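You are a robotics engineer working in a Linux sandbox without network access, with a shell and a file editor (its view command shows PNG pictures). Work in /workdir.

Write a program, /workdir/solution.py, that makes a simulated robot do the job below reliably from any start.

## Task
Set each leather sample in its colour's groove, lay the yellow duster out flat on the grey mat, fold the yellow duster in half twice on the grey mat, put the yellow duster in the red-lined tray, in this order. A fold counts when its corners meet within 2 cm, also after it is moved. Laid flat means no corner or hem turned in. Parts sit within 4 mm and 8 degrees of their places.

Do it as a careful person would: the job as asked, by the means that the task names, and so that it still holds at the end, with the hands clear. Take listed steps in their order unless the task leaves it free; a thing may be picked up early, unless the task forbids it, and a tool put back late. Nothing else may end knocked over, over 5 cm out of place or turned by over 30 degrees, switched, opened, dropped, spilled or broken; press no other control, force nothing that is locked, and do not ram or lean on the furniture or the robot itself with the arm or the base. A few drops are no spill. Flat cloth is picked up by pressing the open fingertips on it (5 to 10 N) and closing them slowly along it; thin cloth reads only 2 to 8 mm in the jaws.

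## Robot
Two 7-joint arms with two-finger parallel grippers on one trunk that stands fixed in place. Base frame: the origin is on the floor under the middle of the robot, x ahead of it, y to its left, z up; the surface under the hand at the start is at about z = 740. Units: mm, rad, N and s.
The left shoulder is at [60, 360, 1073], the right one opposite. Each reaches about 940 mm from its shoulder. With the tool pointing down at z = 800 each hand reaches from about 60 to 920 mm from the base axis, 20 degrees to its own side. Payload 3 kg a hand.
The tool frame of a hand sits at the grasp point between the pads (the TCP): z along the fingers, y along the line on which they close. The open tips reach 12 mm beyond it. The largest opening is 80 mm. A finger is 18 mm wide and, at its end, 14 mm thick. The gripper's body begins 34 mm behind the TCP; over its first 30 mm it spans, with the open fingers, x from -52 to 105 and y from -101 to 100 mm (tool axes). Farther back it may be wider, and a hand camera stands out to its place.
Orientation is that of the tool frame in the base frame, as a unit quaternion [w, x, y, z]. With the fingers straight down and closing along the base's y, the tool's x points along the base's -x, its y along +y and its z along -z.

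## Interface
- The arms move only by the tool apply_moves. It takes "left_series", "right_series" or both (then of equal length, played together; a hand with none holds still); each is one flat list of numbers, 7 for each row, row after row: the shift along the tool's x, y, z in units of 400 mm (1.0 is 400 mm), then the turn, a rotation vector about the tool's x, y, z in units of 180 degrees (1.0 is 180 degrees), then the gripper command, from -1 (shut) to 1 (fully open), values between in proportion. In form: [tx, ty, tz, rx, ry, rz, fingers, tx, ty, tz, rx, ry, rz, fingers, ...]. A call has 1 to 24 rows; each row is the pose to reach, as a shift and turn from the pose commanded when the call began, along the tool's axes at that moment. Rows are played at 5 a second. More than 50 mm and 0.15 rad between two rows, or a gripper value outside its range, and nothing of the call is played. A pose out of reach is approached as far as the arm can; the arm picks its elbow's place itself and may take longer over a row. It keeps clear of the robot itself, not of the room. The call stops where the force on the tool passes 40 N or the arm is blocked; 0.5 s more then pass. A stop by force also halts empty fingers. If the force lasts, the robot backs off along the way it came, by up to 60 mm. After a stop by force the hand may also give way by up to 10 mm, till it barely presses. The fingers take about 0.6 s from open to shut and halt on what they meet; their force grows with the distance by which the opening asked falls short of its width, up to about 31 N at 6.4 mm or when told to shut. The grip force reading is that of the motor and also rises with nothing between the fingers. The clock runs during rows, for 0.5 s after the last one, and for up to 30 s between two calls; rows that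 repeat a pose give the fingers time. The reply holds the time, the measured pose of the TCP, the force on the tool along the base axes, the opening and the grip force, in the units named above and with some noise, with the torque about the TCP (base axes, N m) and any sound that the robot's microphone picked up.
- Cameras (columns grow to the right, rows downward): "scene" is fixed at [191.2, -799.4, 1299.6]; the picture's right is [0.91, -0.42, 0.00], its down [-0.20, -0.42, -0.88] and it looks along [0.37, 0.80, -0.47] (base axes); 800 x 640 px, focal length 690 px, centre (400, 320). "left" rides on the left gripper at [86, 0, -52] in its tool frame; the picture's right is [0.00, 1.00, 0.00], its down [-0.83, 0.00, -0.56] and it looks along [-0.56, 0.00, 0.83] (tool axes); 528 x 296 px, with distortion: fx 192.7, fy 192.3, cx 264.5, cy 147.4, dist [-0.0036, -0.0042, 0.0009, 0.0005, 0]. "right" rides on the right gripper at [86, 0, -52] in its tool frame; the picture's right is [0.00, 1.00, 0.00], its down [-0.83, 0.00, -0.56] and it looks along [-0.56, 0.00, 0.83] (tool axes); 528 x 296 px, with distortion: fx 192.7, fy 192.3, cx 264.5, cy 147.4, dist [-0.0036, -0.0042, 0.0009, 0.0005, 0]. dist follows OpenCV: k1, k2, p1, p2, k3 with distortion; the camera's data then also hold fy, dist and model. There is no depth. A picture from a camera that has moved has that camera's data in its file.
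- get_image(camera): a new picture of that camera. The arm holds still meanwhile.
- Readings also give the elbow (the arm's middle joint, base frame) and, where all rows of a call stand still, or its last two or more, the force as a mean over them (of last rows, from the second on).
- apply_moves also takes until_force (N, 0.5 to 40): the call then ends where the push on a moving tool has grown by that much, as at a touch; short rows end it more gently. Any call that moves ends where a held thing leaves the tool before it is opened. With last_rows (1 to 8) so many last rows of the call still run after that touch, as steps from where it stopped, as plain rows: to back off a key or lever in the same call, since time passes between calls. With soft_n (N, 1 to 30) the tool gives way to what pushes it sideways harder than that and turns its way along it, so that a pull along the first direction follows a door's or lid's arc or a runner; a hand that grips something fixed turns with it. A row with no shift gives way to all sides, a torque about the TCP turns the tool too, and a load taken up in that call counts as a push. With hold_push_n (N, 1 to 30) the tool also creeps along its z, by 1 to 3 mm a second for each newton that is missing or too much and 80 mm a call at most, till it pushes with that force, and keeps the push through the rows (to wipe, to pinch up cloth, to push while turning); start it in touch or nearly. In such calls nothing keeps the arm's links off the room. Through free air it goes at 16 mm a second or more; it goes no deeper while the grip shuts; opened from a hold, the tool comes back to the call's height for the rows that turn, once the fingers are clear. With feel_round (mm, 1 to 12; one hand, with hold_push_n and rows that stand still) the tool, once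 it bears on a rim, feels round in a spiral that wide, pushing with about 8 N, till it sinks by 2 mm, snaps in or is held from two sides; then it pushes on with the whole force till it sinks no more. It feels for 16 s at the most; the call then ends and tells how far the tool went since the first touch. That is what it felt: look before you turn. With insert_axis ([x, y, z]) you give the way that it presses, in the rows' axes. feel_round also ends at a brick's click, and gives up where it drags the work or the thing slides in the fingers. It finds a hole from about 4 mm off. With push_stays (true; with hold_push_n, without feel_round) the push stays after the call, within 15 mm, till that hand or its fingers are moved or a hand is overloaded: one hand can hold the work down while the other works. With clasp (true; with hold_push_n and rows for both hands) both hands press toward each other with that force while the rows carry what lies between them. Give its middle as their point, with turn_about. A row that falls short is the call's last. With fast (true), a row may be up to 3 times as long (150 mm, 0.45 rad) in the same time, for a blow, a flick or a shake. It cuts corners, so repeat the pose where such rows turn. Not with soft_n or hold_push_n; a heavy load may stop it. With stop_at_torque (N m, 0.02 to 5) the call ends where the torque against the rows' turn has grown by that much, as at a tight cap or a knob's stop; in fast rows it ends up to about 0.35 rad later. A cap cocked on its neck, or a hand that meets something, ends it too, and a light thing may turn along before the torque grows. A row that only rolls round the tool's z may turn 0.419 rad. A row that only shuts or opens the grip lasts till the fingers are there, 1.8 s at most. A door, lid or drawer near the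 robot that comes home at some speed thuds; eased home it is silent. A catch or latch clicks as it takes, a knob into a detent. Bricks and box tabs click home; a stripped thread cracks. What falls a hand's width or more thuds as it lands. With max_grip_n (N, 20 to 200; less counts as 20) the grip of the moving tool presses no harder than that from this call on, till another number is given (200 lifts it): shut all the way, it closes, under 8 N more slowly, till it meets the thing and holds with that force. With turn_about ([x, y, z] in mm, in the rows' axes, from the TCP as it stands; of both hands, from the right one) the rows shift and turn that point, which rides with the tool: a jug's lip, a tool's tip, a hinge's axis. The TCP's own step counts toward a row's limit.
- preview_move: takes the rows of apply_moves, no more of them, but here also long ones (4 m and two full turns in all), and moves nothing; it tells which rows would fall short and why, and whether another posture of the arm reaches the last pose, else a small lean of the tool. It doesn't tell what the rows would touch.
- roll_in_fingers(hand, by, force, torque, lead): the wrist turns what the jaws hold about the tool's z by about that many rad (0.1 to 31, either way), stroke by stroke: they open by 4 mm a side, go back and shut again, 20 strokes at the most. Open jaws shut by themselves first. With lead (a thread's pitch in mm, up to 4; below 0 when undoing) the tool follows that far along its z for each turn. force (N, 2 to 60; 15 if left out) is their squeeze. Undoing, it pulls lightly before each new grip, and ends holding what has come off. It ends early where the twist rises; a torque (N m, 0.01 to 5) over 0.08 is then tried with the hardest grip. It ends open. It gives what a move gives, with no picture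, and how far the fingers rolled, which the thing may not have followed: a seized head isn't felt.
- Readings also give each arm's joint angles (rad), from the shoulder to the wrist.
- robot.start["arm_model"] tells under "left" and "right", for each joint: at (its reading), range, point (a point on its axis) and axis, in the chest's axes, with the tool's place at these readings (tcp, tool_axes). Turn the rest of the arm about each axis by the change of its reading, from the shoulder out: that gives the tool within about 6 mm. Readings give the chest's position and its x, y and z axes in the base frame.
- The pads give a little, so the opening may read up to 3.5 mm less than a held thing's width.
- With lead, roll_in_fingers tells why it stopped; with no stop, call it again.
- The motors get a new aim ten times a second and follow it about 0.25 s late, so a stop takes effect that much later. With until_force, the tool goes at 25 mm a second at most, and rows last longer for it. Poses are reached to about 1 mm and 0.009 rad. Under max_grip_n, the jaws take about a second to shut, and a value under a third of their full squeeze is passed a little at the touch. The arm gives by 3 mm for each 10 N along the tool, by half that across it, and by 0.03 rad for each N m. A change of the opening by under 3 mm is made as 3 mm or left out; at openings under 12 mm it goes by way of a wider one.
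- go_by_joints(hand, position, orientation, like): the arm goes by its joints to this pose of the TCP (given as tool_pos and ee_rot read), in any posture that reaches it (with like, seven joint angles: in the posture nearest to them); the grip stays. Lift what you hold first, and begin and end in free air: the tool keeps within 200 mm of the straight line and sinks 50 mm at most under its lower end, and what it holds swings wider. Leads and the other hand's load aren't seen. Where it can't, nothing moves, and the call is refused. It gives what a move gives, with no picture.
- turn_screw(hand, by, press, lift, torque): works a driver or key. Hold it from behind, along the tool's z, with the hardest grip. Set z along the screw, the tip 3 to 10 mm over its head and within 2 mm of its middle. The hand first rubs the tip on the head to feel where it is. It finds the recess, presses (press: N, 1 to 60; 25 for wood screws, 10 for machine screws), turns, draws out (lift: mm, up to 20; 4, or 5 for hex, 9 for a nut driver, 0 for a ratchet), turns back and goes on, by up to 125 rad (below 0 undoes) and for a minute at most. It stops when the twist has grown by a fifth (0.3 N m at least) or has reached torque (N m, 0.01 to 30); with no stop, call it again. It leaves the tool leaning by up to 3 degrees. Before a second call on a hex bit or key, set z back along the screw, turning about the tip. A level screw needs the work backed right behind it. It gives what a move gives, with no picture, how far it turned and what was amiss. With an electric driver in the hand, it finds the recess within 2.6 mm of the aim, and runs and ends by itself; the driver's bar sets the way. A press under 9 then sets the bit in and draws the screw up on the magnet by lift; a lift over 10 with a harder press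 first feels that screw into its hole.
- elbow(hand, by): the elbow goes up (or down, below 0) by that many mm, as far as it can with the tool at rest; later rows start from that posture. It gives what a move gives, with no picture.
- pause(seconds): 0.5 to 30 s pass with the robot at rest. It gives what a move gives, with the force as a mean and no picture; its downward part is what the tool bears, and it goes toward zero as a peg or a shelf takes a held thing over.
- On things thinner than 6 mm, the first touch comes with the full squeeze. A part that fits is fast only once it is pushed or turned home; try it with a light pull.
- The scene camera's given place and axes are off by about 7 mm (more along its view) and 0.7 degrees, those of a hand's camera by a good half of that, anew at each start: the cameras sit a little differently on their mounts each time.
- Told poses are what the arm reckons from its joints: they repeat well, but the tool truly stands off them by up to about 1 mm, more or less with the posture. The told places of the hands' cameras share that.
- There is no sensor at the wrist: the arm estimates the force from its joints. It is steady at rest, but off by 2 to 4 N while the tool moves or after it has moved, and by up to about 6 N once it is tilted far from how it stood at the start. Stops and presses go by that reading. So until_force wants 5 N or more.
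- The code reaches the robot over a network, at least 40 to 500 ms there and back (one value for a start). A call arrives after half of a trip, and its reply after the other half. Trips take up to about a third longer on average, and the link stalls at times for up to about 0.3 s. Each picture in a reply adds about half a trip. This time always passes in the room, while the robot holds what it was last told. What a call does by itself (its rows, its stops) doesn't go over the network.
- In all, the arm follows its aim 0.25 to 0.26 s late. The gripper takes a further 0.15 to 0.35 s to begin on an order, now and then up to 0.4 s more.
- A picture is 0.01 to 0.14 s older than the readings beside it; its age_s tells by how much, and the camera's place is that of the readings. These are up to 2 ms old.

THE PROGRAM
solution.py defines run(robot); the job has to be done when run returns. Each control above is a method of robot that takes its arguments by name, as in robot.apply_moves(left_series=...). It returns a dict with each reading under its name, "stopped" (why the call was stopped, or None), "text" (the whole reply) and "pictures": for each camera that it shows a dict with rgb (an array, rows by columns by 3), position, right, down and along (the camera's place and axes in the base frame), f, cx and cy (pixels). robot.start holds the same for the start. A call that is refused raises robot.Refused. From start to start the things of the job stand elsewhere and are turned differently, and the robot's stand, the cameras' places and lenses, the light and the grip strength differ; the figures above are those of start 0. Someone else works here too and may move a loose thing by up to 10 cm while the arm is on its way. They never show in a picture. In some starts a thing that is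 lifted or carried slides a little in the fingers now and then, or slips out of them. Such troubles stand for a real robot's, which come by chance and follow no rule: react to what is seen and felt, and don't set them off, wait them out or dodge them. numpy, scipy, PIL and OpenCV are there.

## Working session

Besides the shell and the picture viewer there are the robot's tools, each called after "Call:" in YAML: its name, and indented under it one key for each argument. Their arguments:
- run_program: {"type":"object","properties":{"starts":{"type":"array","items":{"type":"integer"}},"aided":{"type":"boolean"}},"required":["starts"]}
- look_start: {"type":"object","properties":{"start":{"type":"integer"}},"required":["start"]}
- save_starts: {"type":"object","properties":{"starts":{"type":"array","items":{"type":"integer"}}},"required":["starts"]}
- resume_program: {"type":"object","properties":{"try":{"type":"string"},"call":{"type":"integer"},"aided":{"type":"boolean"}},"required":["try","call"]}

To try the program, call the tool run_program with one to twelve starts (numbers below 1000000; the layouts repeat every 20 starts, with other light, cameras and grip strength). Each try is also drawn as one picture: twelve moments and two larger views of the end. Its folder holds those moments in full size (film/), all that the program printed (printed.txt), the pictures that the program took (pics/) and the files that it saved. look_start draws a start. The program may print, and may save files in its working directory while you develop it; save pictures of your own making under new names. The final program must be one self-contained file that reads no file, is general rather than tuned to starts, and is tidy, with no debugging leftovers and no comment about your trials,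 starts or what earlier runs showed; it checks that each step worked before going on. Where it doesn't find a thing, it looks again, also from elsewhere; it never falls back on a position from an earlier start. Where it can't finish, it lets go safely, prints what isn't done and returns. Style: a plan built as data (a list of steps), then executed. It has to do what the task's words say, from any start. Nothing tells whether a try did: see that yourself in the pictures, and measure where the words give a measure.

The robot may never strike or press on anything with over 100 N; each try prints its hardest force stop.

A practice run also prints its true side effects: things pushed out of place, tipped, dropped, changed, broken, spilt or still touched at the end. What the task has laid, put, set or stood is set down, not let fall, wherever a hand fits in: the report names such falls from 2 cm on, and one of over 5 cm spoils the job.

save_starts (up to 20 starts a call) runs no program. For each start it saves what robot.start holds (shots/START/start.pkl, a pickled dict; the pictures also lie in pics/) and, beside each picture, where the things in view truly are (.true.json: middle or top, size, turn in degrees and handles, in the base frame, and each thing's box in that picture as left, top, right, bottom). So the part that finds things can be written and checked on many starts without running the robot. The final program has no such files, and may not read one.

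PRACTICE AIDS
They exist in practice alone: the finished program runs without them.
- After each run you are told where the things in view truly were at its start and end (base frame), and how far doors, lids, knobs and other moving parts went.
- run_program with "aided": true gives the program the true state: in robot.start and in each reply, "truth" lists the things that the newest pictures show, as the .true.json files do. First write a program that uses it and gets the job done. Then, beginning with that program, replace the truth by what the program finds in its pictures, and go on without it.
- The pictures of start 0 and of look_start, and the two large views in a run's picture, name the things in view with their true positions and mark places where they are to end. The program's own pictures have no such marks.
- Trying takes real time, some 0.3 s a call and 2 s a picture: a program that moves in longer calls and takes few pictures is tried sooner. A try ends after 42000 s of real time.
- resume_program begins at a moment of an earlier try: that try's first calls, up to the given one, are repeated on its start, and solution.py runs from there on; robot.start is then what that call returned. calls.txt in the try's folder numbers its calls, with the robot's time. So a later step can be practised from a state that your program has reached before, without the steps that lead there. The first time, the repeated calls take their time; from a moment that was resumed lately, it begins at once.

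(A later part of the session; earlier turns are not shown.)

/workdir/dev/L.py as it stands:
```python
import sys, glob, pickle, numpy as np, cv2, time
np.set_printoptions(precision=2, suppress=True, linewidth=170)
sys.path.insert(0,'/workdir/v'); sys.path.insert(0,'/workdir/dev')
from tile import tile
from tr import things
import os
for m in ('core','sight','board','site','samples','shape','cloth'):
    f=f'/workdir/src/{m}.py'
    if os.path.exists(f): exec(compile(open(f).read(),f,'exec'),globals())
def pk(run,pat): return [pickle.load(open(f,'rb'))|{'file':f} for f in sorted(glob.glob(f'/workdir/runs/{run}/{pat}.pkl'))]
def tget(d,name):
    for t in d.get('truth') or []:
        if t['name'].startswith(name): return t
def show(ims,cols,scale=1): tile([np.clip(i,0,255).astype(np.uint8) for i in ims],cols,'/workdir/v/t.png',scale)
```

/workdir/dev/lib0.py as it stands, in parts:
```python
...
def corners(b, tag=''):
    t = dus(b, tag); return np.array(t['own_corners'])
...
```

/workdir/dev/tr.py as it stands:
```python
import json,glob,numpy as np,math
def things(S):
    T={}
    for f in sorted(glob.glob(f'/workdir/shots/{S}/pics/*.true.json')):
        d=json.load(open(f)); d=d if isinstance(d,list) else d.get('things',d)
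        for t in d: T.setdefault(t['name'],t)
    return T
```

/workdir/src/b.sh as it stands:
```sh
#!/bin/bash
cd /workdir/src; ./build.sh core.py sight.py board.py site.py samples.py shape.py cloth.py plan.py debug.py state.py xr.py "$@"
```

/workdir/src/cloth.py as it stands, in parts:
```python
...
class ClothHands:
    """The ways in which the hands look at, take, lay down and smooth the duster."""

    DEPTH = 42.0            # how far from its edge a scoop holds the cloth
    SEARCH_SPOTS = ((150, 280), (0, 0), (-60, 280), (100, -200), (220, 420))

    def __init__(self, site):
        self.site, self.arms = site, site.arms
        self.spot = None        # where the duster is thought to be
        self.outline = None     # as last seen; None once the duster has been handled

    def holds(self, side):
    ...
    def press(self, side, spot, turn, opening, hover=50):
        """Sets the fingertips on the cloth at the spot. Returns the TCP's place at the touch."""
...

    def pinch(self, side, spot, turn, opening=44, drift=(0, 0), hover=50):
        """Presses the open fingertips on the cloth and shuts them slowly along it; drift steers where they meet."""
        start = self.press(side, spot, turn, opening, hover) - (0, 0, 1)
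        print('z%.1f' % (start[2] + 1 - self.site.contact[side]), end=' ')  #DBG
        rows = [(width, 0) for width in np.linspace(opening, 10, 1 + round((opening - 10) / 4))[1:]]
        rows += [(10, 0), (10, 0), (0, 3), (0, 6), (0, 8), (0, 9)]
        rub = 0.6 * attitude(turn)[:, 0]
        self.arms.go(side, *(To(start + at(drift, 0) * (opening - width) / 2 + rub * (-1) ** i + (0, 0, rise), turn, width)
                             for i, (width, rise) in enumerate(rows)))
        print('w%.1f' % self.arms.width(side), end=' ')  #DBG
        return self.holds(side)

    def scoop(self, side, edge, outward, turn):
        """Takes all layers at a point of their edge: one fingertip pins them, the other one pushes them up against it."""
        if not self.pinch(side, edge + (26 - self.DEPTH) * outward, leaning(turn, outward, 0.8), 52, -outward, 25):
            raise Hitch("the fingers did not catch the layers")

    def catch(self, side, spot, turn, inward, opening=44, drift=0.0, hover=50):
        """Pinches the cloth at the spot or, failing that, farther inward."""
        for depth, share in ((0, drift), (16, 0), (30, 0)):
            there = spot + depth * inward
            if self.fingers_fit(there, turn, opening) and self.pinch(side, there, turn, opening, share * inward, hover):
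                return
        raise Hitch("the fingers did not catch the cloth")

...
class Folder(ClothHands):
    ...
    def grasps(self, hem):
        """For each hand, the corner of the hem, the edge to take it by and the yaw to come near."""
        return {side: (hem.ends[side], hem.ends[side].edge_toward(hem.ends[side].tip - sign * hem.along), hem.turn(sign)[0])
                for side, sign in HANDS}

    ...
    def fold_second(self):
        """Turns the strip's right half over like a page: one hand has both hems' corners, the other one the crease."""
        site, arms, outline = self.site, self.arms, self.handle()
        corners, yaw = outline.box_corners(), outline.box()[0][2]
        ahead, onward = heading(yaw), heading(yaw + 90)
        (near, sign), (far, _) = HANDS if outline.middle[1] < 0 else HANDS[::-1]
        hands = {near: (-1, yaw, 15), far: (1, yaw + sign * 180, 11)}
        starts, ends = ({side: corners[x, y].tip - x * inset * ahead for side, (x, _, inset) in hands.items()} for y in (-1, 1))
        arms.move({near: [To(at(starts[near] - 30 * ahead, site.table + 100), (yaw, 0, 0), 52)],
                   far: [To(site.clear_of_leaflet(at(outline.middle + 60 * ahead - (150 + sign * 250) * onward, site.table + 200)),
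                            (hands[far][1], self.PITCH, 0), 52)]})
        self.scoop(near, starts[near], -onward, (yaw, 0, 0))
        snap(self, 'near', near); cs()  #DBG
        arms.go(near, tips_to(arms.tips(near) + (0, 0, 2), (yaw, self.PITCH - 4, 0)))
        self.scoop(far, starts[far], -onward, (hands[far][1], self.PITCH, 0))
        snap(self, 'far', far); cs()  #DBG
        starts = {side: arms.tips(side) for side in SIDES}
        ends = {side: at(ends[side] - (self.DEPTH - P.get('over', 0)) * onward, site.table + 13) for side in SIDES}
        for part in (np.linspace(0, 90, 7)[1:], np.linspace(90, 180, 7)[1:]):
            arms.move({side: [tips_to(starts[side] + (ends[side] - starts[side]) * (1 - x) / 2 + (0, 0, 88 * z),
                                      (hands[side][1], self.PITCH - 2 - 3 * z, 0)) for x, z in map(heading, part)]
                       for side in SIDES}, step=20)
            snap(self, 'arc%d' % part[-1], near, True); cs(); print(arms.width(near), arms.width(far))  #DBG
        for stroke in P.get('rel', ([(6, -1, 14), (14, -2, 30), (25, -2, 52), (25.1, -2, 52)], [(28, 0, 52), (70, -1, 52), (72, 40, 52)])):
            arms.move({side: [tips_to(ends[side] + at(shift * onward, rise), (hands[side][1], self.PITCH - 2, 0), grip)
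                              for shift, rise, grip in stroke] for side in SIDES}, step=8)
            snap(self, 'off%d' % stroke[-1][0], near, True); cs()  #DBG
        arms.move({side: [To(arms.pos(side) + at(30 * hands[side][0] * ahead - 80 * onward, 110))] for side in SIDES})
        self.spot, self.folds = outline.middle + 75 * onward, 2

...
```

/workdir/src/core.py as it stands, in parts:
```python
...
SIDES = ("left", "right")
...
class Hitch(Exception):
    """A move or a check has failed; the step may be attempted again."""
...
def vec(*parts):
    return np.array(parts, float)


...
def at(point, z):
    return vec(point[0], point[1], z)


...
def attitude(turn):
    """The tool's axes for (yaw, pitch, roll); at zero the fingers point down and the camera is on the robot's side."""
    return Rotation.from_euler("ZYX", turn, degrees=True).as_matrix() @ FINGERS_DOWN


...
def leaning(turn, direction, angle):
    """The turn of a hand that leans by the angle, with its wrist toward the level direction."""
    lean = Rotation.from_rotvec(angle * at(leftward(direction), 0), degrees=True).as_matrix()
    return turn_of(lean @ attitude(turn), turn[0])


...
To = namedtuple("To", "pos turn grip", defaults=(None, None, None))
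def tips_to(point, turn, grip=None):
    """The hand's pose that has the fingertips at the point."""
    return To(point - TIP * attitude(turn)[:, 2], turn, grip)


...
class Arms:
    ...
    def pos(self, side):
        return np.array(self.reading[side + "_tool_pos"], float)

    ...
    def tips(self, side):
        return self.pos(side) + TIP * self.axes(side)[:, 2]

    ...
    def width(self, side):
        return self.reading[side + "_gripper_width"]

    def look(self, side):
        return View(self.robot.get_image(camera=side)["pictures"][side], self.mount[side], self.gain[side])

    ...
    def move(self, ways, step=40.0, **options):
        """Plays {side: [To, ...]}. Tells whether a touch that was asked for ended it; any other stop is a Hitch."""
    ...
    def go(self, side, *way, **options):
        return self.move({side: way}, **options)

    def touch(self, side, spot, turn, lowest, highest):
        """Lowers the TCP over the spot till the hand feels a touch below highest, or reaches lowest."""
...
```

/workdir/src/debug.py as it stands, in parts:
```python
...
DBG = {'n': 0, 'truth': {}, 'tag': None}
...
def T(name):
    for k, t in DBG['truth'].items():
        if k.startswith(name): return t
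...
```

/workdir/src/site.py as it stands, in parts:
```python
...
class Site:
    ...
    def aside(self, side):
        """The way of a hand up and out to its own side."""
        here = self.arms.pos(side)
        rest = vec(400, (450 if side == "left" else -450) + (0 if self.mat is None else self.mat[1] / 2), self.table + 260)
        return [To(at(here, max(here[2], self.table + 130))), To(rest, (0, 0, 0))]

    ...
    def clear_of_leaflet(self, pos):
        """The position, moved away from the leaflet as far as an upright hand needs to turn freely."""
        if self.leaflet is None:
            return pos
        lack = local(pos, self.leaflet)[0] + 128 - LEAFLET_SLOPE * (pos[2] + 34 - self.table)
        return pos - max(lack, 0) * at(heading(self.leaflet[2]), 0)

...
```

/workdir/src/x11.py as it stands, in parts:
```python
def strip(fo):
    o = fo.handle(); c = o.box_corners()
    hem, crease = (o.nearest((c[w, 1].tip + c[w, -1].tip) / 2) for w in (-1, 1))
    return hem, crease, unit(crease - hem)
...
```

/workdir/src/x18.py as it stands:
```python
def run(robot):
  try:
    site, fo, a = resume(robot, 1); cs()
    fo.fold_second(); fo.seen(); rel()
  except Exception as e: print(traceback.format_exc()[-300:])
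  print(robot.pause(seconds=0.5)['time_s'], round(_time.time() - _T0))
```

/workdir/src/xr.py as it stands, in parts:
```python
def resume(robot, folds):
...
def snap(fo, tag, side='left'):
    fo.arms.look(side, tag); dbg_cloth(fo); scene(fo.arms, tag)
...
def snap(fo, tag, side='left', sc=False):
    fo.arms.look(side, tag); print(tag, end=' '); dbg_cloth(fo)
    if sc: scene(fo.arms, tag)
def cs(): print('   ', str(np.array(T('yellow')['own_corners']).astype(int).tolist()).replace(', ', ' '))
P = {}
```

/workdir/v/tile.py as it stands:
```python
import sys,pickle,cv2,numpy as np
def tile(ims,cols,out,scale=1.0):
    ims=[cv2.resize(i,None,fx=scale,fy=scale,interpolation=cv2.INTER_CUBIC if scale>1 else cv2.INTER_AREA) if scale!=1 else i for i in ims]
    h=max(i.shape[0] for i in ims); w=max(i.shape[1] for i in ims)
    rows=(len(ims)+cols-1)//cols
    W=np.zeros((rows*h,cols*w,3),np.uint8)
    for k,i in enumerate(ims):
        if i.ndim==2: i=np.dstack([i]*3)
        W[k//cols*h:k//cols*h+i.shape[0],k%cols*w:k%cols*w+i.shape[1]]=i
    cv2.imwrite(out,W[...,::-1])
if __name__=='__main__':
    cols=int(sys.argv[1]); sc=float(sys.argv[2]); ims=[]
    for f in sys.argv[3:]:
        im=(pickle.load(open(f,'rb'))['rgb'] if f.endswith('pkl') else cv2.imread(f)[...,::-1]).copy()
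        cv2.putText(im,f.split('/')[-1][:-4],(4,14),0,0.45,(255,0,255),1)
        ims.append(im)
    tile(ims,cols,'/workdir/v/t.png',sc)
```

Call:
resume_program:
  try: "063_start10"
  call: 111
  aided: true

```text
start 10: the program ran to its end; ended at 295 s after 17 calls; force stops 0; side effects: duster is still touched; picture: runs/084_start10/film.png
truly, at the start (base frame, mm): grooved sample board middle [372.0, -301.0, 746.0], turned -89.0 degrees; tan leather sample middle [614.0, -395.0, 745.0], turned 98.0 degrees; black leather sample middle [505.0, -329.0, 745.0], turned -97.0 degrees; red leather sample middle [650.0, -305.0, 745.0], turned -74.0 degrees; teal leather sample middle [503.0, -227.0, 745.0], turned -101.0 degrees; brown studded leather sample middle [508.0, -392.0, 745.0], turned -93.0 degrees; silver glitter leather sample middle [506.0, -276.0, 745.0], turned -86.0 degrees; pink glitter leather sample middle [661.0, -217.0, 745.0], turned 118.0 degrees; yellow duster middle [636.0, 323.0, 758.0], its own corners [[706.0, 389.0, 741.0], [740.0, 310.0, 741.0], [557.0, 344.0, 741.0], [574.0, 383.0, 741.0]], 24% lying open; grey mat top [467.0, 10.0, 742.0], turned 90.0 degrees; cloth tray top [368.0, 325.0, 744.0], turned -90.0 degrees; sample leaflet middle [827.0, -231.0, 873.0], turned -91.0 degrees; red-lined tray middle [368.0, 325.0, 752.0], turned -90.0 degrees; blue-lined tray middle [632.0, -555.0, 750.0], turned -90.0 degrees; folded teal t-shirt middle [422.0, -552.0, 771.0], turned -89.0 degrees
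truly, at the end (base frame, mm): grooved sample board middle [372.0, -301.0, 746.0], turned -89.0 degrees; tan leather sample middle [614.0, -395.0, 745.0], turned 98.0 degrees; black leather sample middle [505.0, -329.0, 745.0], turned -97.0 degrees; red leather sample middle [650.0, -305.0, 745.0], turned -74.0 degrees; teal leather sample middle [503.0, -227.0, 745.0], turned -101.0 degrees; brown studded leather sample middle [508.0, -392.0, 745.0], turned -93.0 degrees; silver glitter leather sample middle [506.0, -276.0, 745.0], turned -86.0 degrees; pink glitter leather sample middle [661.0, -217.0, 745.0], turned 118.0 degrees; yellow duster middle [463.0, 8.0, 746.0], its own corners [[388.0, 146.0, 743.0], [404.0, 156.0, 743.0], [407.0, -102.0, 749.0], [409.0, -101.0, 767.0]], 48% lying open; grey mat top [467.0, 10.0, 742.0], turned 90.0 degrees; cloth tray top [368.0, 325.0, 744.0], turned -90.0 degrees; sample leaflet middle [827.0, -231.0, 873.0], turned -91.0 degrees; red-lined tray middle [368.0, 325.0, 752.0], turned -90.0 degrees
    [[402 155 743] [404 156 743] [401 -141 743] [401 -143 743]]
[2 t268 open 0.51 cov 0.49 box 150 303@7,-3 dent 6 fl 2 4 2 2 z 1 1 1 1 gaps 2 2]
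z1.3 w2.7 near [3 t283 open 0.48 z 1 1 8 24 gaps 17 19]
    [[388 146 743] [404 156 743] [407 -102 750] [414 -101 766]]
z2.0 w0.0    self.scoop(far, starts[far], -onward, (hands[far][1], self.PITCH, 0))
    ~~~~~~~~~~^^^^^^^^^^^^^^^^^^^^^^^^^^^^^^^^^^^^^^^^^^^^^^^^^^^^^^^^^^^
  File "solution.py", line 1406, in scoop
    raise Hitch("the fingers did not catch the layers")
<run_path>.Hitch: the fingers did not catch the layers

294.9 40
```

```bash
cd /workdir/src; python3 - <<'E'
s=open('cloth.py').read()
s=s.replace("hands = {near: (-1, yaw, 15), far: (1, yaw + sign * 180, 11)}","hands = {near: (-1, yaw, P.get('in1', 14)), far: (1, yaw + sign * 180, P.get('in2', 21))}")
s=s.replace("tips_to(arms.tips(near) + (0, 0, 2), (yaw, self.PITCH - 4, 0))","tips_to(arms.tips(near) + (0, 0, 6), (yaw, P.get('p1', -21), 0))")
s=s.replace("self.scoop(far, starts[far], -onward, (hands[far][1], self.PITCH, 0))","self.scoop(far, starts[far], -onward, (hands[far][1], P.get('p2', -10), 0))")
s=s.replace("self.PITCH - 2 - 3 * z","-17 - 3 * z").replace("(hands[side][1], self.PITCH - 2, 0)","(hands[side][1], -17, 0)")
open('cloth.py','w').write(s)
E
./b.sh x18.py
```

```text
built
```

Call:
resume_program:
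  try: "063_start10"
  call: 111
  aided: true

```text
start 10: the program ran to its end; ended at 294 s after 17 calls; force stops 0; side effects: duster is still touched; picture: runs/085_start10/film.png
truly, at the start (base frame, mm): grooved sample board middle [372.0, -301.0, 746.0], turned -89.0 degrees; tan leather sample middle [614.0, -395.0, 745.0], turned 98.0 degrees; black leather sample middle [505.0, -329.0, 745.0], turned -97.0 degrees; red leather sample middle [650.0, -305.0, 745.0], turned -74.0 degrees; teal leather sample middle [503.0, -227.0, 745.0], turned -101.0 degrees; brown studded leather sample middle [508.0, -392.0, 745.0], turned -93.0 degrees; silver glitter leather sample middle [506.0, -276.0, 745.0], turned -86.0 degrees; pink glitter leather sample middle [661.0, -217.0, 745.0], turned 118.0 degrees; yellow duster middle [636.0, 323.0, 758.0], its own corners [[706.0, 389.0, 741.0], [740.0, 310.0, 741.0], [557.0, 344.0, 741.0], [574.0, 383.0, 741.0]], 24% lying open; grey mat top [467.0, 10.0, 742.0], turned 90.0 degrees; cloth tray top [368.0, 325.0, 744.0], turned -90.0 degrees; sample leaflet middle [827.0, -231.0, 873.0], turned -91.0 degrees; red-lined tray middle [368.0, 325.0, 752.0], turned -90.0 degrees; blue-lined tray middle [632.0, -555.0, 750.0], turned -90.0 degrees; folded teal t-shirt middle [422.0, -552.0, 771.0], turned -89.0 degrees
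truly, at the end (base frame, mm): grooved sample board middle [372.0, -301.0, 746.0], turned -89.0 degrees; tan leather sample middle [614.0, -395.0, 745.0], turned 98.0 degrees; black leather sample middle [505.0, -329.0, 745.0], turned -97.0 degrees; red leather sample middle [650.0, -305.0, 745.0], turned -74.0 degrees; teal leather sample middle [503.0, -227.0, 745.0], turned -101.0 degrees; brown studded leather sample middle [508.0, -392.0, 745.0], turned -93.0 degrees; silver glitter leather sample middle [506.0, -276.0, 745.0], turned -86.0 degrees; pink glitter leather sample middle [661.0, -217.0, 745.0], turned 118.0 degrees; yellow duster middle [466.0, 8.0, 746.0], its own corners [[395.0, 148.0, 743.0], [404.0, 156.0, 743.0], [402.0, -135.0, 743.0], [401.0, -100.0, 760.0]], 47% lying open; grey mat top [467.0, 10.0, 742.0], turned 90.0 degrees; cloth tray top [368.0, 325.0, 744.0], turned -90.0 degrees; sample leaflet middle [827.0, -231.0, 873.0], turned -91.0 degrees; red-lined tray middle [368.0, 325.0, 752.0], turned -90.0 degrees
    [[402 155 743] [404 156 743] [401 -141 743] [401 -143 743]]
[2 t268 open 0.51 cov 0.49 box 149 302@7,-2 dent 6 fl 2 5 2 1 z 1 1 1 1 gaps 2 2]
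z1.4 w2.4 near [3 t283 open 0.49 z 1 1 1 17 gaps 12 35]
    [[394 150 743] [404 156 743] [401 -132 743] [403 -101 759]]
z1.8 STOP 292.8 ['go:270', 'pinch:1398', 'scoop:1405', 'fold_second:1706'] stopped in row 12 (left hand): the held thing left the tool; the commanded pose is now the measured one
   ~~~~~~~~~^^^^^^^^^^^^^^^^^^^^^^^^
  File "solution.py", line 1854, in move
    r = _move(self, ways, *a, **k)
  File "solution.py", line 266, in move
    raise Hitch(stopped)
<run_path>.Hitch: stopped in row 12 (left hand): the held thing left the tool; the commanded pose is now the measured one

293.9 43
```

```bash
cd /workdir/src; cat ../runs/083_start10/printed.txt | cut -c1-150 | head -8; cat > x19.py <<'E'
def cor(a, tag='p'):
    a.look('left', tag); return np.array(T('yellow')['own_corners']).astype(int)
def f(c): return str(np.asarray(c).tolist()).replace(', ', ' ')
def run(robot):
  try:
    site, fo, a = resume(robot, 1); a.move({'right': site.aside('right')})
    X, Y = vec(1, 0), vec(0, 1)
    for k, S in enumerate((0, 0, 12, 12, 0, 0, 12, 12)):
        sgn, idx = ((-1, [3, 2]), (1, [0, 1]))[k % 2]
        c = cor(a, 'o'); out = sgn * Y; O, D = 52, 46
        tip = vec(c[idx, 0].max(), sgn * (sgn * c[idx, 1]).max())
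        turn = leaning((0, 0, 0), out, 0.8)
        g = fo.press('left', tip + 16 * X + (O / 2 - D) * out, turn, O, hover=25) - (0, 0, 1)
        rows = [(s, 0, O) for s in np.arange(0, S + 1, 3)]
        rows += [((O - w) / 2 + max(S - (O - w), 0), 0, w) for w in np.linspace(O, 12, 11)[1:]]
        a.go('left', *[To(g + at(-out * s + 0.6 * X * (-1) ** i, r), grip=w) for i, (s, r, w) in enumerate(rows)])
        print('S', S, 'top-low', f(c[idx[0]] - c[idx[1]]), a.width('left'), a.reading['left_ft_force'][2], f((cor(a) - c)[idx]), end=' ')
        a.go('left', *[To(g + at(-out * O / 2 + 0.3 * X * (-1) ** i, r), grip=0) for i, r in enumerate((1, 1.5, 2, 2, 2.5, 2.5, 3, 3))]); print(a.width('left'), a.reading['left_ft_force'][2], f((cor(a) - c)[idx]), end=' ')
        p = a.pos('left'); a.go('left', To(p + at(-20 * out + 10 * X, 40)), step=10); print(a.width('left'), f((cor(a) - c)[idx]))
        a.go('left', To(p + at(6 * out, 0)), To(p - (0, 0, 2)), To(p + at(7 * out, -2), grip=20), To(p + at(36 * out, -2), grip=76), To(p + at(38 * out, 3)), To(p + at(70 * out, 5)), To(p + at(70 * out, 30)), step=8)
  except Exception as e: print(traceback.format_exc()[-200:])
E
./b.sh x19.py
```

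```text
z1.2 [1.1, -0.8, 1.2] [0.19, 0.17, 0.09] [[0, 0, 0], [0, 0, 0], [0, 0, 0], [0, 0, 1]]
34.8 [0.7, -1.9, 2.7] [0.22, 0.03, 0.12] [[-2, -4, 0], [0, 0, 0], [0, 4, 0], [-1, 6, 4]]
27.6 [2.7, -2.1, 4.4] [0.15, 0.04, 0.13] [[-2, -4, 0], [0, 0, 0], [2, 12, 0], [-1, 14, 5]]
10.8 [1.3, -4.2, 6.6] [0.19, -0.15, 0.12] [[-2, -4, 0], [0, 0, 0], [5, 28, 0], [3, 35, 28]]
2.7 [[-2, -4, 0], [0, 0, 0], [5, 42, 0], [1, 39, 28]]
2.1 [[-2, -4, 0], [0, 0, 0], [15, 62, 40], [11, 59, 68]]
off [[-2, -4, 0], [0, 0, 0], [-9, 39, 0], [-9, 23, 0]]
z1.4 [1.3, -0.5, 3.7] [0.12, 0.14, 0.13] [[0, -1, 0], [0, 0, 0], [0, 0, 0], [0, 0, 0]]
built
```

Call:
resume_program:
  try: "063_start10"
  call: 111
  aided: true

```text
start 10: the program ran to its end; ended at 410 s after 90 calls; force stops 0; side effects: none; picture: runs/086_start10/film.png
truly, at the start (base frame, mm): grooved sample board middle [372.0, -301.0, 746.0], turned -89.0 degrees; tan leather sample middle [614.0, -395.0, 745.0], turned 98.0 degrees; black leather sample middle [505.0, -329.0, 745.0], turned -97.0 degrees; red leather sample middle [650.0, -305.0, 745.0], turned -74.0 degrees; teal leather sample middle [503.0, -227.0, 745.0], turned -101.0 degrees; brown studded leather sample middle [508.0, -392.0, 745.0], turned -93.0 degrees; silver glitter leather sample middle [506.0, -276.0, 745.0], turned -86.0 degrees; pink glitter leather sample middle [661.0, -217.0, 745.0], turned 118.0 degrees; yellow duster middle [636.0, 323.0, 758.0], its own corners [[706.0, 389.0, 741.0], [740.0, 310.0, 741.0], [557.0, 344.0, 741.0], [574.0, 383.0, 741.0]], 24% lying open; grey mat top [467.0, 10.0, 742.0], turned 90.0 degrees; cloth tray top [368.0, 325.0, 744.0], turned -90.0 degrees; sample leaflet middle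 [827.0, -231.0, 873.0], turned -91.0 degrees; red-lined tray middle [368.0, 325.0, 752.0], turned -90.0 degrees; blue-lined tray middle [632.0, -555.0, 750.0], turned -90.0 degrees; folded teal t-shirt middle [422.0, -552.0, 771.0], turned -89.0 degrees
truly, at the end (base frame, mm): grooved sample board middle [369.0, -316.0, 746.0], turned -91.0 degrees; tan leather sample middle [614.0, -395.0, 745.0], turned 98.0 degrees; black leather sample middle [505.0, -329.0, 745.0], turned -97.0 degrees; red leather sample middle [650.0, -305.0, 745.0], turned -74.0 degrees; teal leather sample middle [503.0, -227.0, 745.0], turned -101.0 degrees; brown studded leather sample middle [508.0, -392.0, 745.0], turned -93.0 degrees; silver glitter leather sample middle [506.0, -276.0, 745.0], turned -86.0 degrees; pink glitter leather sample middle [661.0, -217.0, 745.0], turned 118.0 degrees; yellow duster middle [454.0, 45.0, 747.0], its own corners [[374.0, 130.0, 745.0], [407.0, 135.0, 743.0], [390.0, -85.0, 743.0], [408.0, -86.0, 742.0]], 43% lying open; grey mat top [467.0, 10.0, 742.0], turned 90.0 degrees; cloth tray top [366.0, 338.0, 744.0], turned -88.0 degrees; red-lined tray middle [366.0, 338.0, 752.0], turned -88.0 degrees; folded teal t-shirt middle [422.0, -552.0, 771.0], turned -89.0 degrees; folded teal t-shirt middle [425.0, -548.0, 750.0], turned -91.0 degrees; blue-lined tray middle [632.0, -555.0, 750.0], turned -90.0 degrees; pink tin middle [407.0, -755.0, 755.0], turned -90.0 degrees
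S 0 top-low [0 -2 0] 11.1 4.2 [[-2 34 11] [0 32 0]] 3.0 -0.6 [[0 47 13] [2 45 0]] 3.0 [[10 67 52] [11 65 40]]
S 0 top-low [-13 -13 0] 13.2 5.6 [[7 -21 30] [5 -34 9]] 10.2 0.8 [[5 -28 30] [4 -43 9]] 9.9 [[22 -43 69] [14 -63 49]]
S 12 top-low [1 -7 2] 12.0 4.4 [[-2 34 0] [1 27 0]] 3.3 0.8 [[2 46 9] [2 39 0]] 2.7 [[12 67 49] [11 60 40]]
S 12 top-low [-17 -16 1] 10.2 9.0 [[7 -13 26] [-5 -23 0]] 2.7 -1.5 [[3 -19 28] [-6 -33 0]] 2.7 [[15 -37 68] [5 -57 31]]
S 0 top-low [3 -18 0] 11.1 5.3 [[-2 34 3] [1 16 1]] 3.3 1.0 [[-2 46 3] [1 29 2]] 3.3 [[7 66 44] [10 49 43]]
S 0 top-low [-19 39 0] 12.3 14.7 [[3 -26 16] [2 -6 -1]] 3.0 1.4 [[0 -41 12] [9 -17 -1]] 3.0 [[9 -63 52] [13 -31 27]]
S 12 top-low [9 1 -5] 12.0 2.6 [[5 33 0] [4 31 -2]] 10.5 -0.3 [[6 40 1] [3 39 -1]] 10.5 [[8 55 29] [11 57 35]]
S 12 top-low [-39 20 1] 11.1 2.6 [[-1 -13 2] [-2 -7 10]] 3.9 2.4 [[-7 -31 7] [-5 -25 13]] 3.9 [[3 -54 44] [4 -45 53]]
```

```bash
cd /workdir/dev; ls ../runs/086_start10 | head -20 | tr '\n' ' '; python3 - <<'E'
from L import *
show([cv2.resize(np.asarray(d['rgb'])[136:296,134:394],None,fx=1.3,fy=1.3,interpolation=cv2.INTER_CUBIC) for d in pk('086_start10','0*')[2:18]],4)
E
```

```text
000_l_resume.pkl 001_l_o.pkl 002_l_p.pkl 003_l_p.pkl 004_l_p.pkl 005_l_o.pkl 006_l_p.pkl 007_l_p.pkl 008_l_p.pkl 009_l_o.pkl 010_l_p.pkl 011_l_p.pkl 012_l_p.pkl 013_l_o.pkl 014_l_p.pkl 015_l_p.pkl 016_l_p.pkl 017_l_o.pkl 018_l_p.pkl 019_l_p.pkl 
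```

View /workdir/v/t.png

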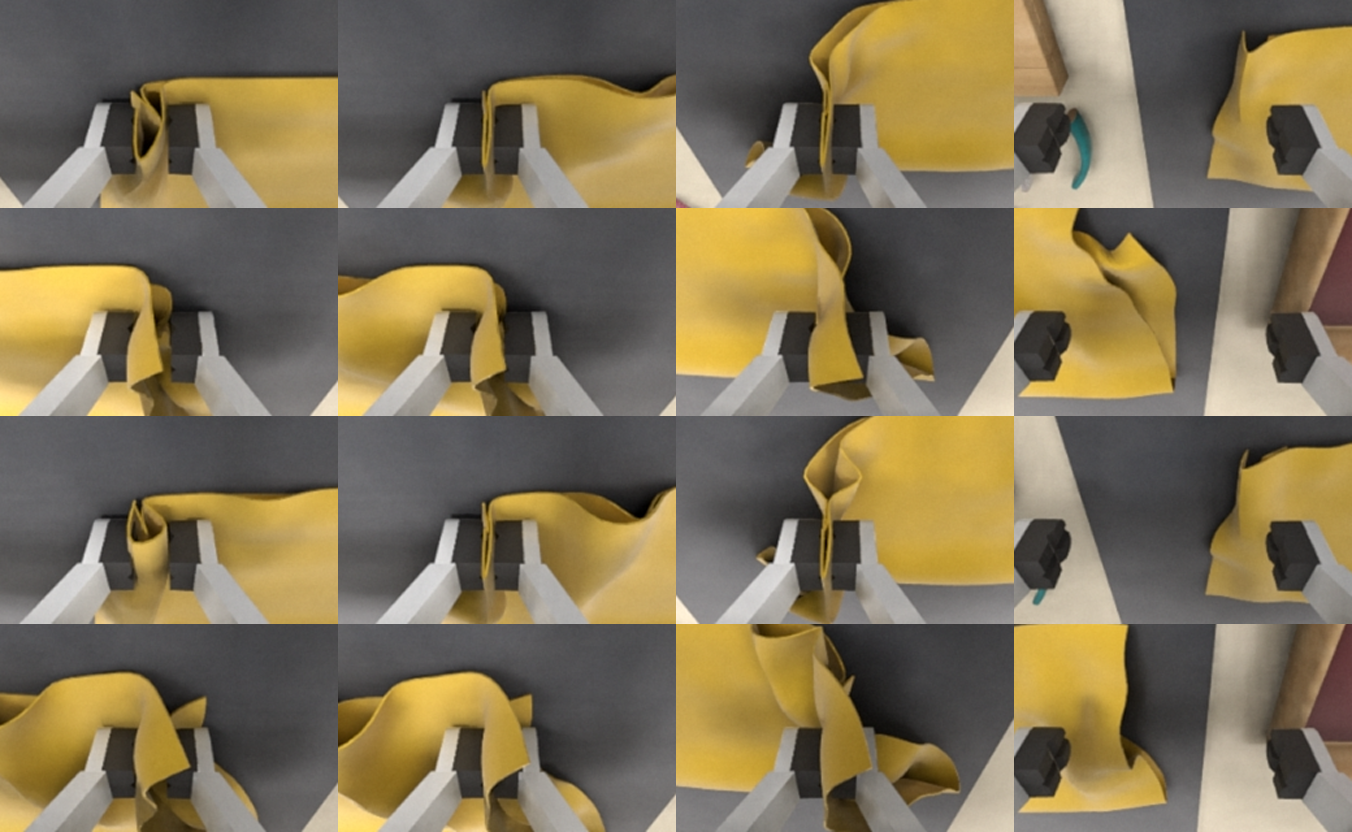

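```bash
cd /workdir/src; python3 - <<'E'
s=open('cloth.py').read()
a=s.index('        rows = [(width, 0) for'); b=s.index("        print('w%.1f'")
s=s[:a]+'''        gather = [(width, 0) for width in np.linspace(opening, 12, 1 + round((opening - 12) / 4))]
        clamp = [(0, rise) for rise in (1, 1.5, 2, 2, 2.5, 2.5, 3, 3)]
        for stroke, rub in ((gather, 0.6), (clamp, 0.3), ([(0, 6), (0, 8)], 0)):
            self.arms.go(side, *(To(start + at(drift, 0) * (opening - width) / 2 + rub * (-1) ** i * attitude(turn)[:, 0]
                                    + (0, 0, rise), turn, width) for i, (width, rise) in enumerate(stroke)))
'''+s[b:]
open('cloth.py','w').write(s)
E
./b.sh x18.py
```

```text
built
```

Call:
resume_program:
  try: "063_start10"
  call: 111
  aided: true

```text
start 10: the program ran to its end; ended at 326 s after 40 calls; force stops 0; side effects: none; picture: runs/087_start10/film.png
truly, at the start (base frame, mm): grooved sample board middle [372.0, -301.0, 746.0], turned -89.0 degrees; tan leather sample middle [614.0, -395.0, 745.0], turned 98.0 degrees; black leather sample middle [505.0, -329.0, 745.0], turned -97.0 degrees; red leather sample middle [650.0, -305.0, 745.0], turned -74.0 degrees; teal leather sample middle [503.0, -227.0, 745.0], turned -101.0 degrees; brown studded leather sample middle [508.0, -392.0, 745.0], turned -93.0 degrees; silver glitter leather sample middle [506.0, -276.0, 745.0], turned -86.0 degrees; pink glitter leather sample middle [661.0, -217.0, 745.0], turned 118.0 degrees; yellow duster middle [636.0, 323.0, 758.0], its own corners [[706.0, 389.0, 741.0], [740.0, 310.0, 741.0], [557.0, 344.0, 741.0], [574.0, 383.0, 741.0]], 24% lying open; grey mat top [467.0, 10.0, 742.0], turned 90.0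 degrees; cloth tray top [368.0, 325.0, 744.0], turned -90.0 degrees; sample leaflet middle [827.0, -231.0, 873.0], turned -91.0 degrees; red-lined tray middle [368.0, 325.0, 752.0], turned -90.0 degrees; blue-lined tray middle [632.0, -555.0, 750.0], turned -90.0 degrees; folded teal t-shirt middle [422.0, -552.0, 771.0], turned -89.0 degrees
truly, at the end (base frame, mm): grooved sample board middle [372.0, -301.0, 746.0], turned -89.0 degrees; tan leather sample middle [614.0, -395.0, 745.0], turned 98.0 degrees; black leather sample middle [505.0, -329.0, 745.0], turned -97.0 degrees; red leather sample middle [650.0, -305.0, 745.0], turned -74.0 degrees; teal leather sample middle [503.0, -227.0, 745.0], turned -101.0 degrees; brown studded leather sample middle [508.0, -392.0, 745.0], turned -93.0 degrees; silver glitter leather sample middle [506.0, -276.0, 745.0], turned -86.0 degrees; pink glitter leather sample middle [661.0, -217.0, 745.0], turned 118.0 degrees; yellow duster middle [465.0, 91.0, 746.0], its own corners [[389.0, 147.0, 743.0], [404.0, 157.0, 743.0], [391.0, 140.0, 759.0], [406.0, 156.0, 754.0]], 27% lying open; grey mat top [467.0, 10.0, 742.0], turned 90.0 degrees; cloth tray top [368.0, 327.0, 744.0], turned -90.0 degrees; folded teal t-shirt middle [422.0, -552.0, 771.0], turned -89.0 degrees; folded teal t-shirt middle [425.0, -548.0, 750.0], turned -91.0 degrees; red-lined tray middle [368.0, 327.0, 752.0], turned -90.0 degrees; blue-lined tray middle [632.0, -555.0, 750.0], turned -90.0 degrees; pink tin middle [407.0, -755.0, 755.0], turned -90.0 degrees
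    [[402 155 743] [404 156 743] [401 -141 743] [401 -143 743]]
[2 t268 open 0.51 cov 0.49 box 150 303@7,-3 dent 6 fl 2 4 2 2 z 1 1 1 1 gaps 2 2]
z1.6 w2.1 near [3 t285 open 0.48 z 1 1 9 20 gaps 14 16]
    [[392 148 743] [404 156 743] [407 -100 751] [418 -100 762]]
z1.5 w3.0 far [4 t298 open 0.45 z 1 1 11 25 gaps 15 16]
    [[392 147 743] [405 156 743] [408 -101 753] [414 -101 767]]
arc90 [5 t301 open 0.30 z 1 1 97 112 gaps 16 16 170 176 179 185]
    [[392 147 743] [405 156 743] [408 8 839] [414 7 854]]
2.1 3.0
arc180 [6 t304 open 0.25 z 3 1 7 21 gaps 16 17 36 42 43 48]
    [[391 147 745] [404 157 743] [406 115 749] [414 115 763]]
2.1 3.0
off25 [7 t306 open 0.26 z 1 1 19 13 gaps 14 17 22 40 41 48]
    [[390 148 743] [404 157 743] [401 113 761] [408 152 755]]
off72 [8 t310 open 0.27 z 1 1 17 12 gaps 11 18 18 22 22 27]
    [[389 147 743] [404 157 743] [391 140 759] [406 156 754]]
untwist [0.679, -0.826, -0.929, 2.735, -0.717, 1.103, 0.314] [-0.251, -0.524, 0.005, 2.786, 0.009, 0.878, -0.253] None
[9 t325 open 0.27 cov 0.26 box 153 160@0,83 dent 9 fl 8 13 3 3 z 1 1 17 12 gaps 11 18 18 22 22 27]
   rel [[-8, -3, -7], [6, 7, -7], [-6, -10, 9], [8, 6, 4]]
326.4 112
```

```bash
cd /workdir/dev; python3 - <<'E'
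from L import *
ds=pk('087_start10','0*')[3:10]
a=[cv2.resize(np.asarray(d['rgb'])[76:296,94:434],None,fx=1,fy=1) for d in ds[:-1]]+[cv2.resize(np.asarray(ds[-1]['rgb'])[30:190,140:387],(340,220))]
for t in ('arc90','arc180','off25','off72'):
    im=cv2.imread(f'/workdir/runs/087_start10/sc_{t}.png')[...,::-1]
    f=im.astype(int); m=(f[...,0]-f[...,2]>70)&(f[...,1]-f[...,2]>55)
    lab,n=ndimage.label(m); k=1+np.argmax(np.bincount(lab.ravel())[1:]); ys,xs=np.nonzero(lab==k); cy,cx=int(ys.mean()),int(xs.mean())
    a.append(cv2.resize(im[cy-66:cy+66,cx-102:cx+102].copy(),(340,220),interpolation=cv2.INTER_CUBIC))
show(a,4)
E
```

```text
(no output)
```

View /workdir/v/t.png

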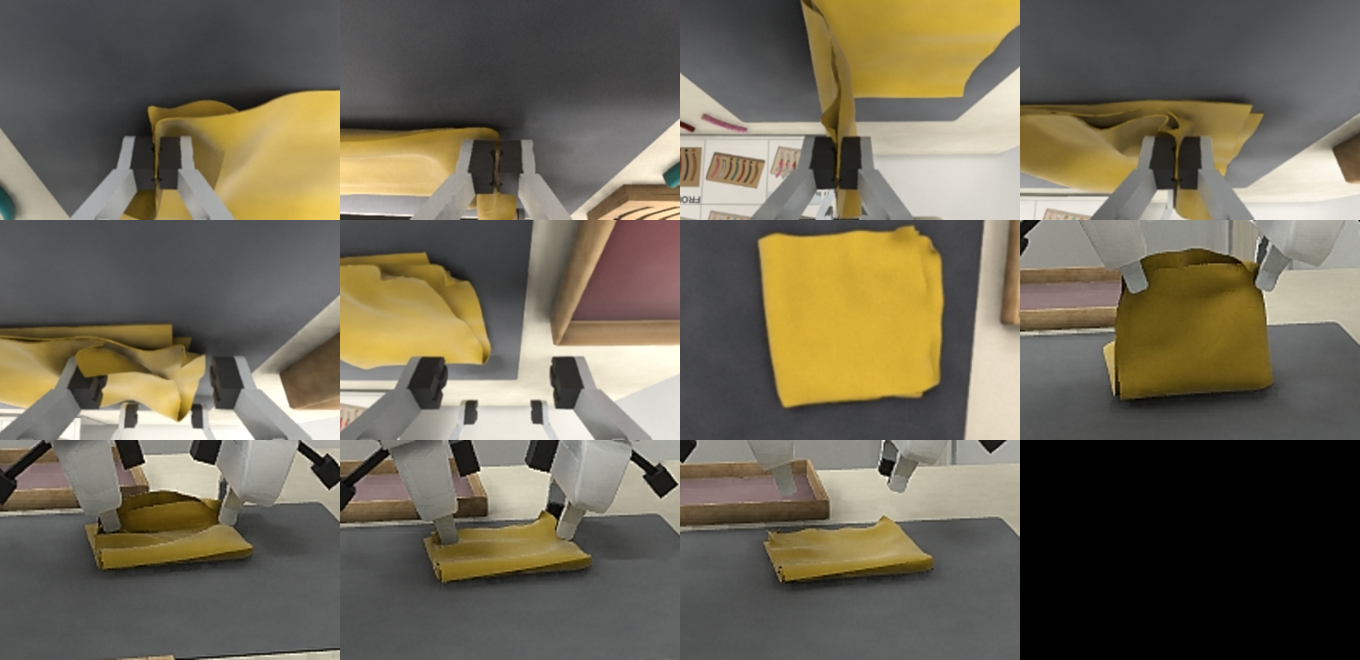

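```bash
cd /workdir/src; python3 - <<'E'
s=open('cloth.py').read()
a=s.index('    def pinch('); b=s.index("    def catch(")
s=s[:a]+'''    def gather(self, drift, turns):
        """Shuts the pressed fingertips of the hands {side: turn} slowly along the cloth; drift steers where they meet."""
        arms = self.arms
        starts = {side: arms.pos(side) - (0, 0, P.get('press', 1)) for side in turns}
        print(*('z%.1f' % (arms.pos(side)[2] - self.site.contact[side]) for side in turns), end=' ')  #DBG
        opening = max(arms.grip[side] for side in turns)
        sweep = [(width, 0) for width in np.linspace(opening, 12, 1 + round((opening - 12) / 4)) for _ in range(P.get('rep', 1))]
        clamp = [(0, rise) for rise in (1, 1.5, 2, 2, 2.5, 2.5, 3, 3)]
        for stroke, rub in ((sweep, 0.6), (clamp, 0.3), ([(0, 6), (0, 8)], 0)):
            arms.move({side: [To(starts[side] + at(drift, 0) * (opening - max(width, 3)) / 2 + (0, 0, rise)
                                 + rub * (-1) ** i * attitude(turn)[:, 0], turn, width)
                              for i, (width, rise) in enumerate(stroke)] for side, turn in turns.items()})
            if P.get('v'): [arms.look(side, 'g') for side in turns]; cs()  #DBG
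        print(*('w%.1f' % arms.width(side) for side in turns), end=' ')  #DBG
        return all(map(self.holds, turns))

    def pinch(self, side, spot, turn, opening=44, drift=(0, 0), hover=50):
        self.press(side, spot, turn, opening, hover)
        return self.gather(drift, {side: turn})

    def scoop(self, grasps, outward):
        """Takes all layers at {side: (point of their edge, turn)}: one fingertip pins them, the other pushes them up."""
        turns = {side: leaning(turn, outward, 0.8) for side, (_, turn) in grasps.items()}
        for side, (edge, _) in grasps.items():
            self.press(side, edge + (26 - self.DEPTH) * outward, turns[side], 52, 14)
        if not self.gather(-outward, turns):
            raise Hitch("the fingers did not catch the layers")

'''+s[b:]
a=s.index("        hands = {near: (-1"); b=s.index("        ends = {side: at(ends[side] - (self.DEPTH")
s=s[:a]+'''        pitch = P.get('p', -16)
        hands = {near: (-1, yaw, P.get('in1', 18)), far: (1, yaw + sign * 180, P.get('in2', 20))}
        starts, ends = ({side: corners[x, y].tip - x * inset * ahead for side, (x, _, inset) in hands.items()} for y in (-1, 1))
        arms.move({side: [To(site.clear_of_leaflet(at(starts[side] + x * 70 * ahead - x * sign * 120 * onward, site.table + 130)), (own_yaw, pitch, 0), 52),
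                          To(at(starts[side] + x * 30 * ahead, site.table + 90)), To(at(starts[side] + x * 4 * ahead, site.table + 40))]
                   for side, (x, own_yaw, _) in hands.items()})
        self.scoop({side: (starts[side], (hands[side][1], pitch, 0)) for side in SIDES}, -onward)
        starts = {side: arms.tips(side) for side in SIDES}
'''+s[b:]
s=s.replace("-17 - 3 * z","pitch").replace("(hands[side][1], -17, 0)","(hands[side][1], pitch, 0)")
open('cloth.py','w').write(s)
E
sed -i 's/site, fo, a = resume(robot, 1); cs()/site, fo, a = resume(robot, 1); P.update(v=1)/' x18.py; ./b.sh x18.py
```

```text
built
```

Call:
resume_program:
  try: "063_start10"
  call: 111
  aided: true

```text
start 10: the program ran to its end; ended at 319 s after 40 calls; force stops 0; side effects: none; picture: runs/088_start10/film.png
truly, at the start (base frame, mm): grooved sample board middle [372.0, -301.0, 746.0], turned -89.0 degrees; tan leather sample middle [614.0, -395.0, 745.0], turned 98.0 degrees; black leather sample middle [505.0, -329.0, 745.0], turned -97.0 degrees; red leather sample middle [650.0, -305.0, 745.0], turned -74.0 degrees; teal leather sample middle [503.0, -227.0, 745.0], turned -101.0 degrees; brown studded leather sample middle [508.0, -392.0, 745.0], turned -93.0 degrees; silver glitter leather sample middle [506.0, -276.0, 745.0], turned -86.0 degrees; pink glitter leather sample middle [661.0, -217.0, 745.0], turned 118.0 degrees; yellow duster middle [636.0, 323.0, 758.0], its own corners [[706.0, 389.0, 741.0], [740.0, 310.0, 741.0], [557.0, 344.0, 741.0], [574.0, 383.0, 741.0]], 24% lying open; grey mat top [467.0, 10.0, 742.0], turned 90.0 degrees; cloth tray top [368.0, 325.0, 744.0], turned -90.0 degrees; sample leaflet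 middle [827.0, -231.0, 873.0], turned -91.0 degrees; red-lined tray middle [368.0, 325.0, 752.0], turned -90.0 degrees; blue-lined tray middle [632.0, -555.0, 750.0], turned -90.0 degrees; folded teal t-shirt middle [422.0, -552.0, 771.0], turned -89.0 degrees
truly, at the end (base frame, mm): grooved sample board middle [372.0, -301.0, 746.0], turned -89.0 degrees; tan leather sample middle [614.0, -395.0, 745.0], turned 98.0 degrees; black leather sample middle [505.0, -329.0, 745.0], turned -97.0 degrees; red leather sample middle [650.0, -305.0, 745.0], turned -74.0 degrees; teal leather sample middle [503.0, -227.0, 745.0], turned -101.0 degrees; brown studded leather sample middle [508.0, -392.0, 745.0], turned -93.0 degrees; silver glitter leather sample middle [506.0, -276.0, 745.0], turned -86.0 degrees; pink glitter leather sample middle [661.0, -217.0, 745.0], turned 118.0 degrees; yellow duster middle [469.0, 111.0, 746.0], its own corners [[404.0, 167.0, 743.0], [404.0, 157.0, 742.0], [403.0, 182.0, 749.0], [404.0, 200.0, 751.0]], 28% lying open; grey mat top [467.0, 10.0, 742.0], turned 90.0 degrees; cloth tray top [368.0, 326.0, 744.0], turned -90.0 degrees; folded teal t-shirt middle [422.0, -552.0, 771.0], turned -89.0 degrees; folded teal t-shirt middle [425.0, -548.0, 750.0], turned -91.0 degrees; red-lined tray middle [368.0, 326.0, 752.0], turned -90.0 degrees; blue-lined tray middle [632.0, -555.0, 750.0], turned -90.0 degrees; pink tin middle [407.0, -755.0, 755.0], turned -90.0 degrees
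[2 t269 open 0.51 cov 0.49 box 150 303@7,-2 dent 6 fl 2 4 1 1 z 1 1 1 1 gaps 2 2]
SHORT right run [ 416. -143.  780.] [ 366. -324.  914.] 
SHORT left run [ 534. -139.  780.] [576. -12. 886.] 
z2.7 z3.2     [[403 152 743] [404 156 743] [401 -110 743] [402 -111 750]]
    [[403 152 743] [404 156 743] [403 -102 743] [405 -102 754]]
    [[403 152 743] [404 156 743] [405 -103 746] [406 -102 761]]
w3.9 w3.0 arc90 [9 t294 open 0.30 z 1 1 92 108 gaps 4 16 172 175 180 183]
    [[403 152 743] [404 156 743] [404 6 834] [405 7 850]]
3.0 3.9
arc180 [10 t297 open 0.24 z 1 1 3 18 gaps 3 15 40 43 43 45]
    [[403 153 743] [404 156 743] [404 113 746] [405 113 760]]
3.0 3.9
off25 [11 t299 open 0.24 z 1 1 6 13 gaps 4 12 29 31 39 42]
    [[402 154 743] [404 157 743] [404 126 748] [402 117 755]]
off72 [12 t303 open 0.28 z 1 0 7 9 gaps 10 16 18 26 34 44]
    [[404 167 743] [404 157 742] [403 182 749] [404 200 751]]
untwist [0.555, -0.719, -0.806, 2.742, -0.593, 1.03, 0.22] [-0.225, -0.522, -0.012, 2.779, -0.01, 0.88, -0.237] None
[13 t318 open 0.28 cov 0.28 box 155 174@4,108 dent 6 fl 7 3 7 1 z 1 0 7 9 gaps 10 16 18 26 34 44]
   rel [[0, -10, -3], [0, -20, -4], [-1, 6, 3], [0, 24, 5]]
319.2 90
```

```bash
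cd /workdir/dev; cat > pg.py <<'E'
# usage: pg.py RUN n,n,n tag,tag -> hand crops and scene crops
from L import *
run=sys.argv[1]; a=[]
for n in sys.argv[2].split(','):
    if not n: continue
    d=pk(run,'%03d_*'%int(n.strip('t')))[0]; im=np.asarray(d['rgb'])
    a.append(cv2.resize(im[30:190,140:387],(340,220),interpolation=cv2.INTER_CUBIC) if 't' in n else cv2.resize(im[126:296,133:396],(340,220),interpolation=cv2.INTER_CUBIC))
for t in (sys.argv[3].split(',') if len(sys.argv)>3 else ()):
    im=cv2.imread(f'/workdir/runs/{run}/sc_{t}.png')[...,::-1]
    f=im.astype(int); m=(f[...,0]-f[...,2]>70)&(f[...,1]-f[...,2]>55)
    lab,n=ndimage.label(m); k=1+np.argmax(np.bincount(lab.ravel())[1:]); ys,xs=np.nonzero(lab==k); cy,cx=max(int(ys.mean()),66),max(int(xs.mean()),102)
    a.append(cv2.resize(im[cy-66:cy+66,cx-102:cx+102].copy(),(340,220),interpolation=cv2.INTER_CUBIC))
show(a,min(4,len(a)))
E
python3 pg.py 088_start10 3,4,10,11,12,13t off25,off72
```

```text
(no output)
```

View /workdir/v/t.png

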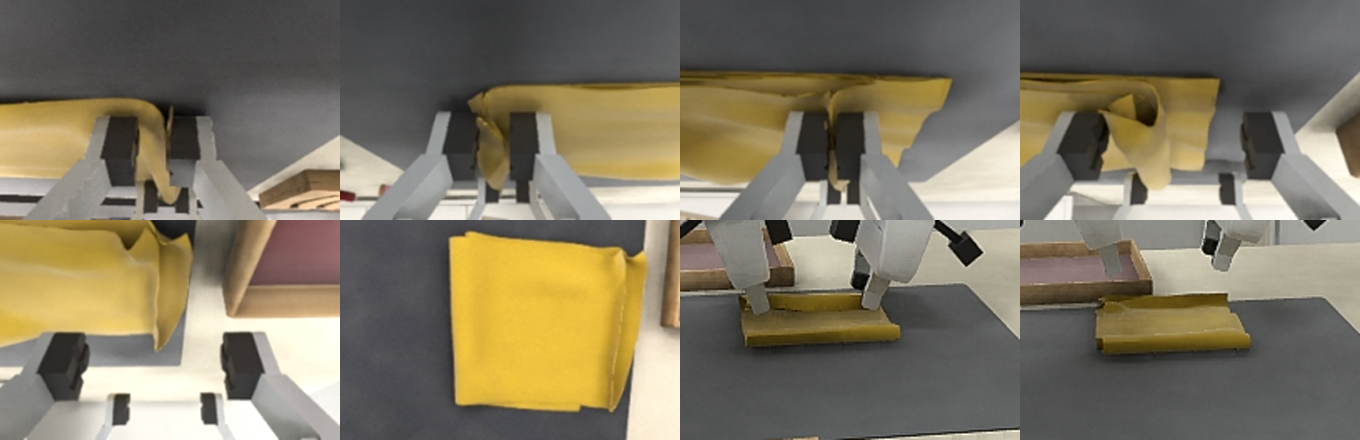

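```bash
cd /workdir/src; python3 - <<'E'
s=open('cloth.py').read()
a=s.index("        for stroke in P.get('rel'"); b=s.index("        arms.move({side: [To(arms.pos(side) + at(30 * hands")
s=s[:a]+'''        self.unroll(onward)
'''+s[b:]
s=s.replace("- x * sign * 120 * onward","+ (80 if side == 'left' else -80) * onward")
s=s.replace("    def catch(self,",'''    def unroll(self, onward, floor=0.0):
        """Lets go of a scooped edge, and smooths it out with one fingertip while the other one pins the layers."""
        site, arms = self.site, self.arms
        turns = {side: arms.turn(side) for side in SIDES}
        spots = {side: at(arms.pos(side), site.contact[side] + floor + 4) for side in SIDES}

        def stroke(*rows, step=10):
            arms.move({side: [To(spots[side] + at((pin + width / 2) * onward, rise), turns[side], width)
                              for pin, rise, width in rows] for side in SIDES}, step)

        stroke((-1, 5, 14), (-1, 5, 34), (-2, 6, 34), (-6, 35, 34), (-18, 36, 0), (-18, 30, 0), (-18, 12, 0))
        for _ in range(P.get('n', 1)):
            snap(self, 'open', 'right', True); cs()  #DBG
            for side in SIDES:
                spots[side][2] = arms.touch(side, arms.pos(side), turns[side], spots[side][2] - 8, spots[side][2] + 4)[2]
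                print('z%.1f' % (spots[side][2] - site.contact[side]), end=' ')  #DBG
            stroke(*((-18, P.get('up', 0), width) for width in (0, *range(12, 53, 4))), (-18.1, P.get('up', 0), 52))
            snap(self, 'spread', 'right', True); cs(); print(arms.width('left'), arms.width('right'))  #DBG
            stroke((-18, 12, 52))
        stroke((-18, 40, 52))

    def catch(self,''')
s=s.replace("DEPTH = 42.0 ","DEPTH = 36.0 ").replace("edge + (26 - self.DEPTH) * outward, turns[side], 52, 14","edge + (22 - self.DEPTH) * outward, turns[side], 44, 14").replace("(own_yaw, pitch, 0), 52)","(own_yaw, pitch, 0), 44)")
open('cloth.py','w').write(s)
E
sed -i 's/P.update(v=1)/P.update()/' x18.py; ./b.sh x18.py
```

```text
built
```

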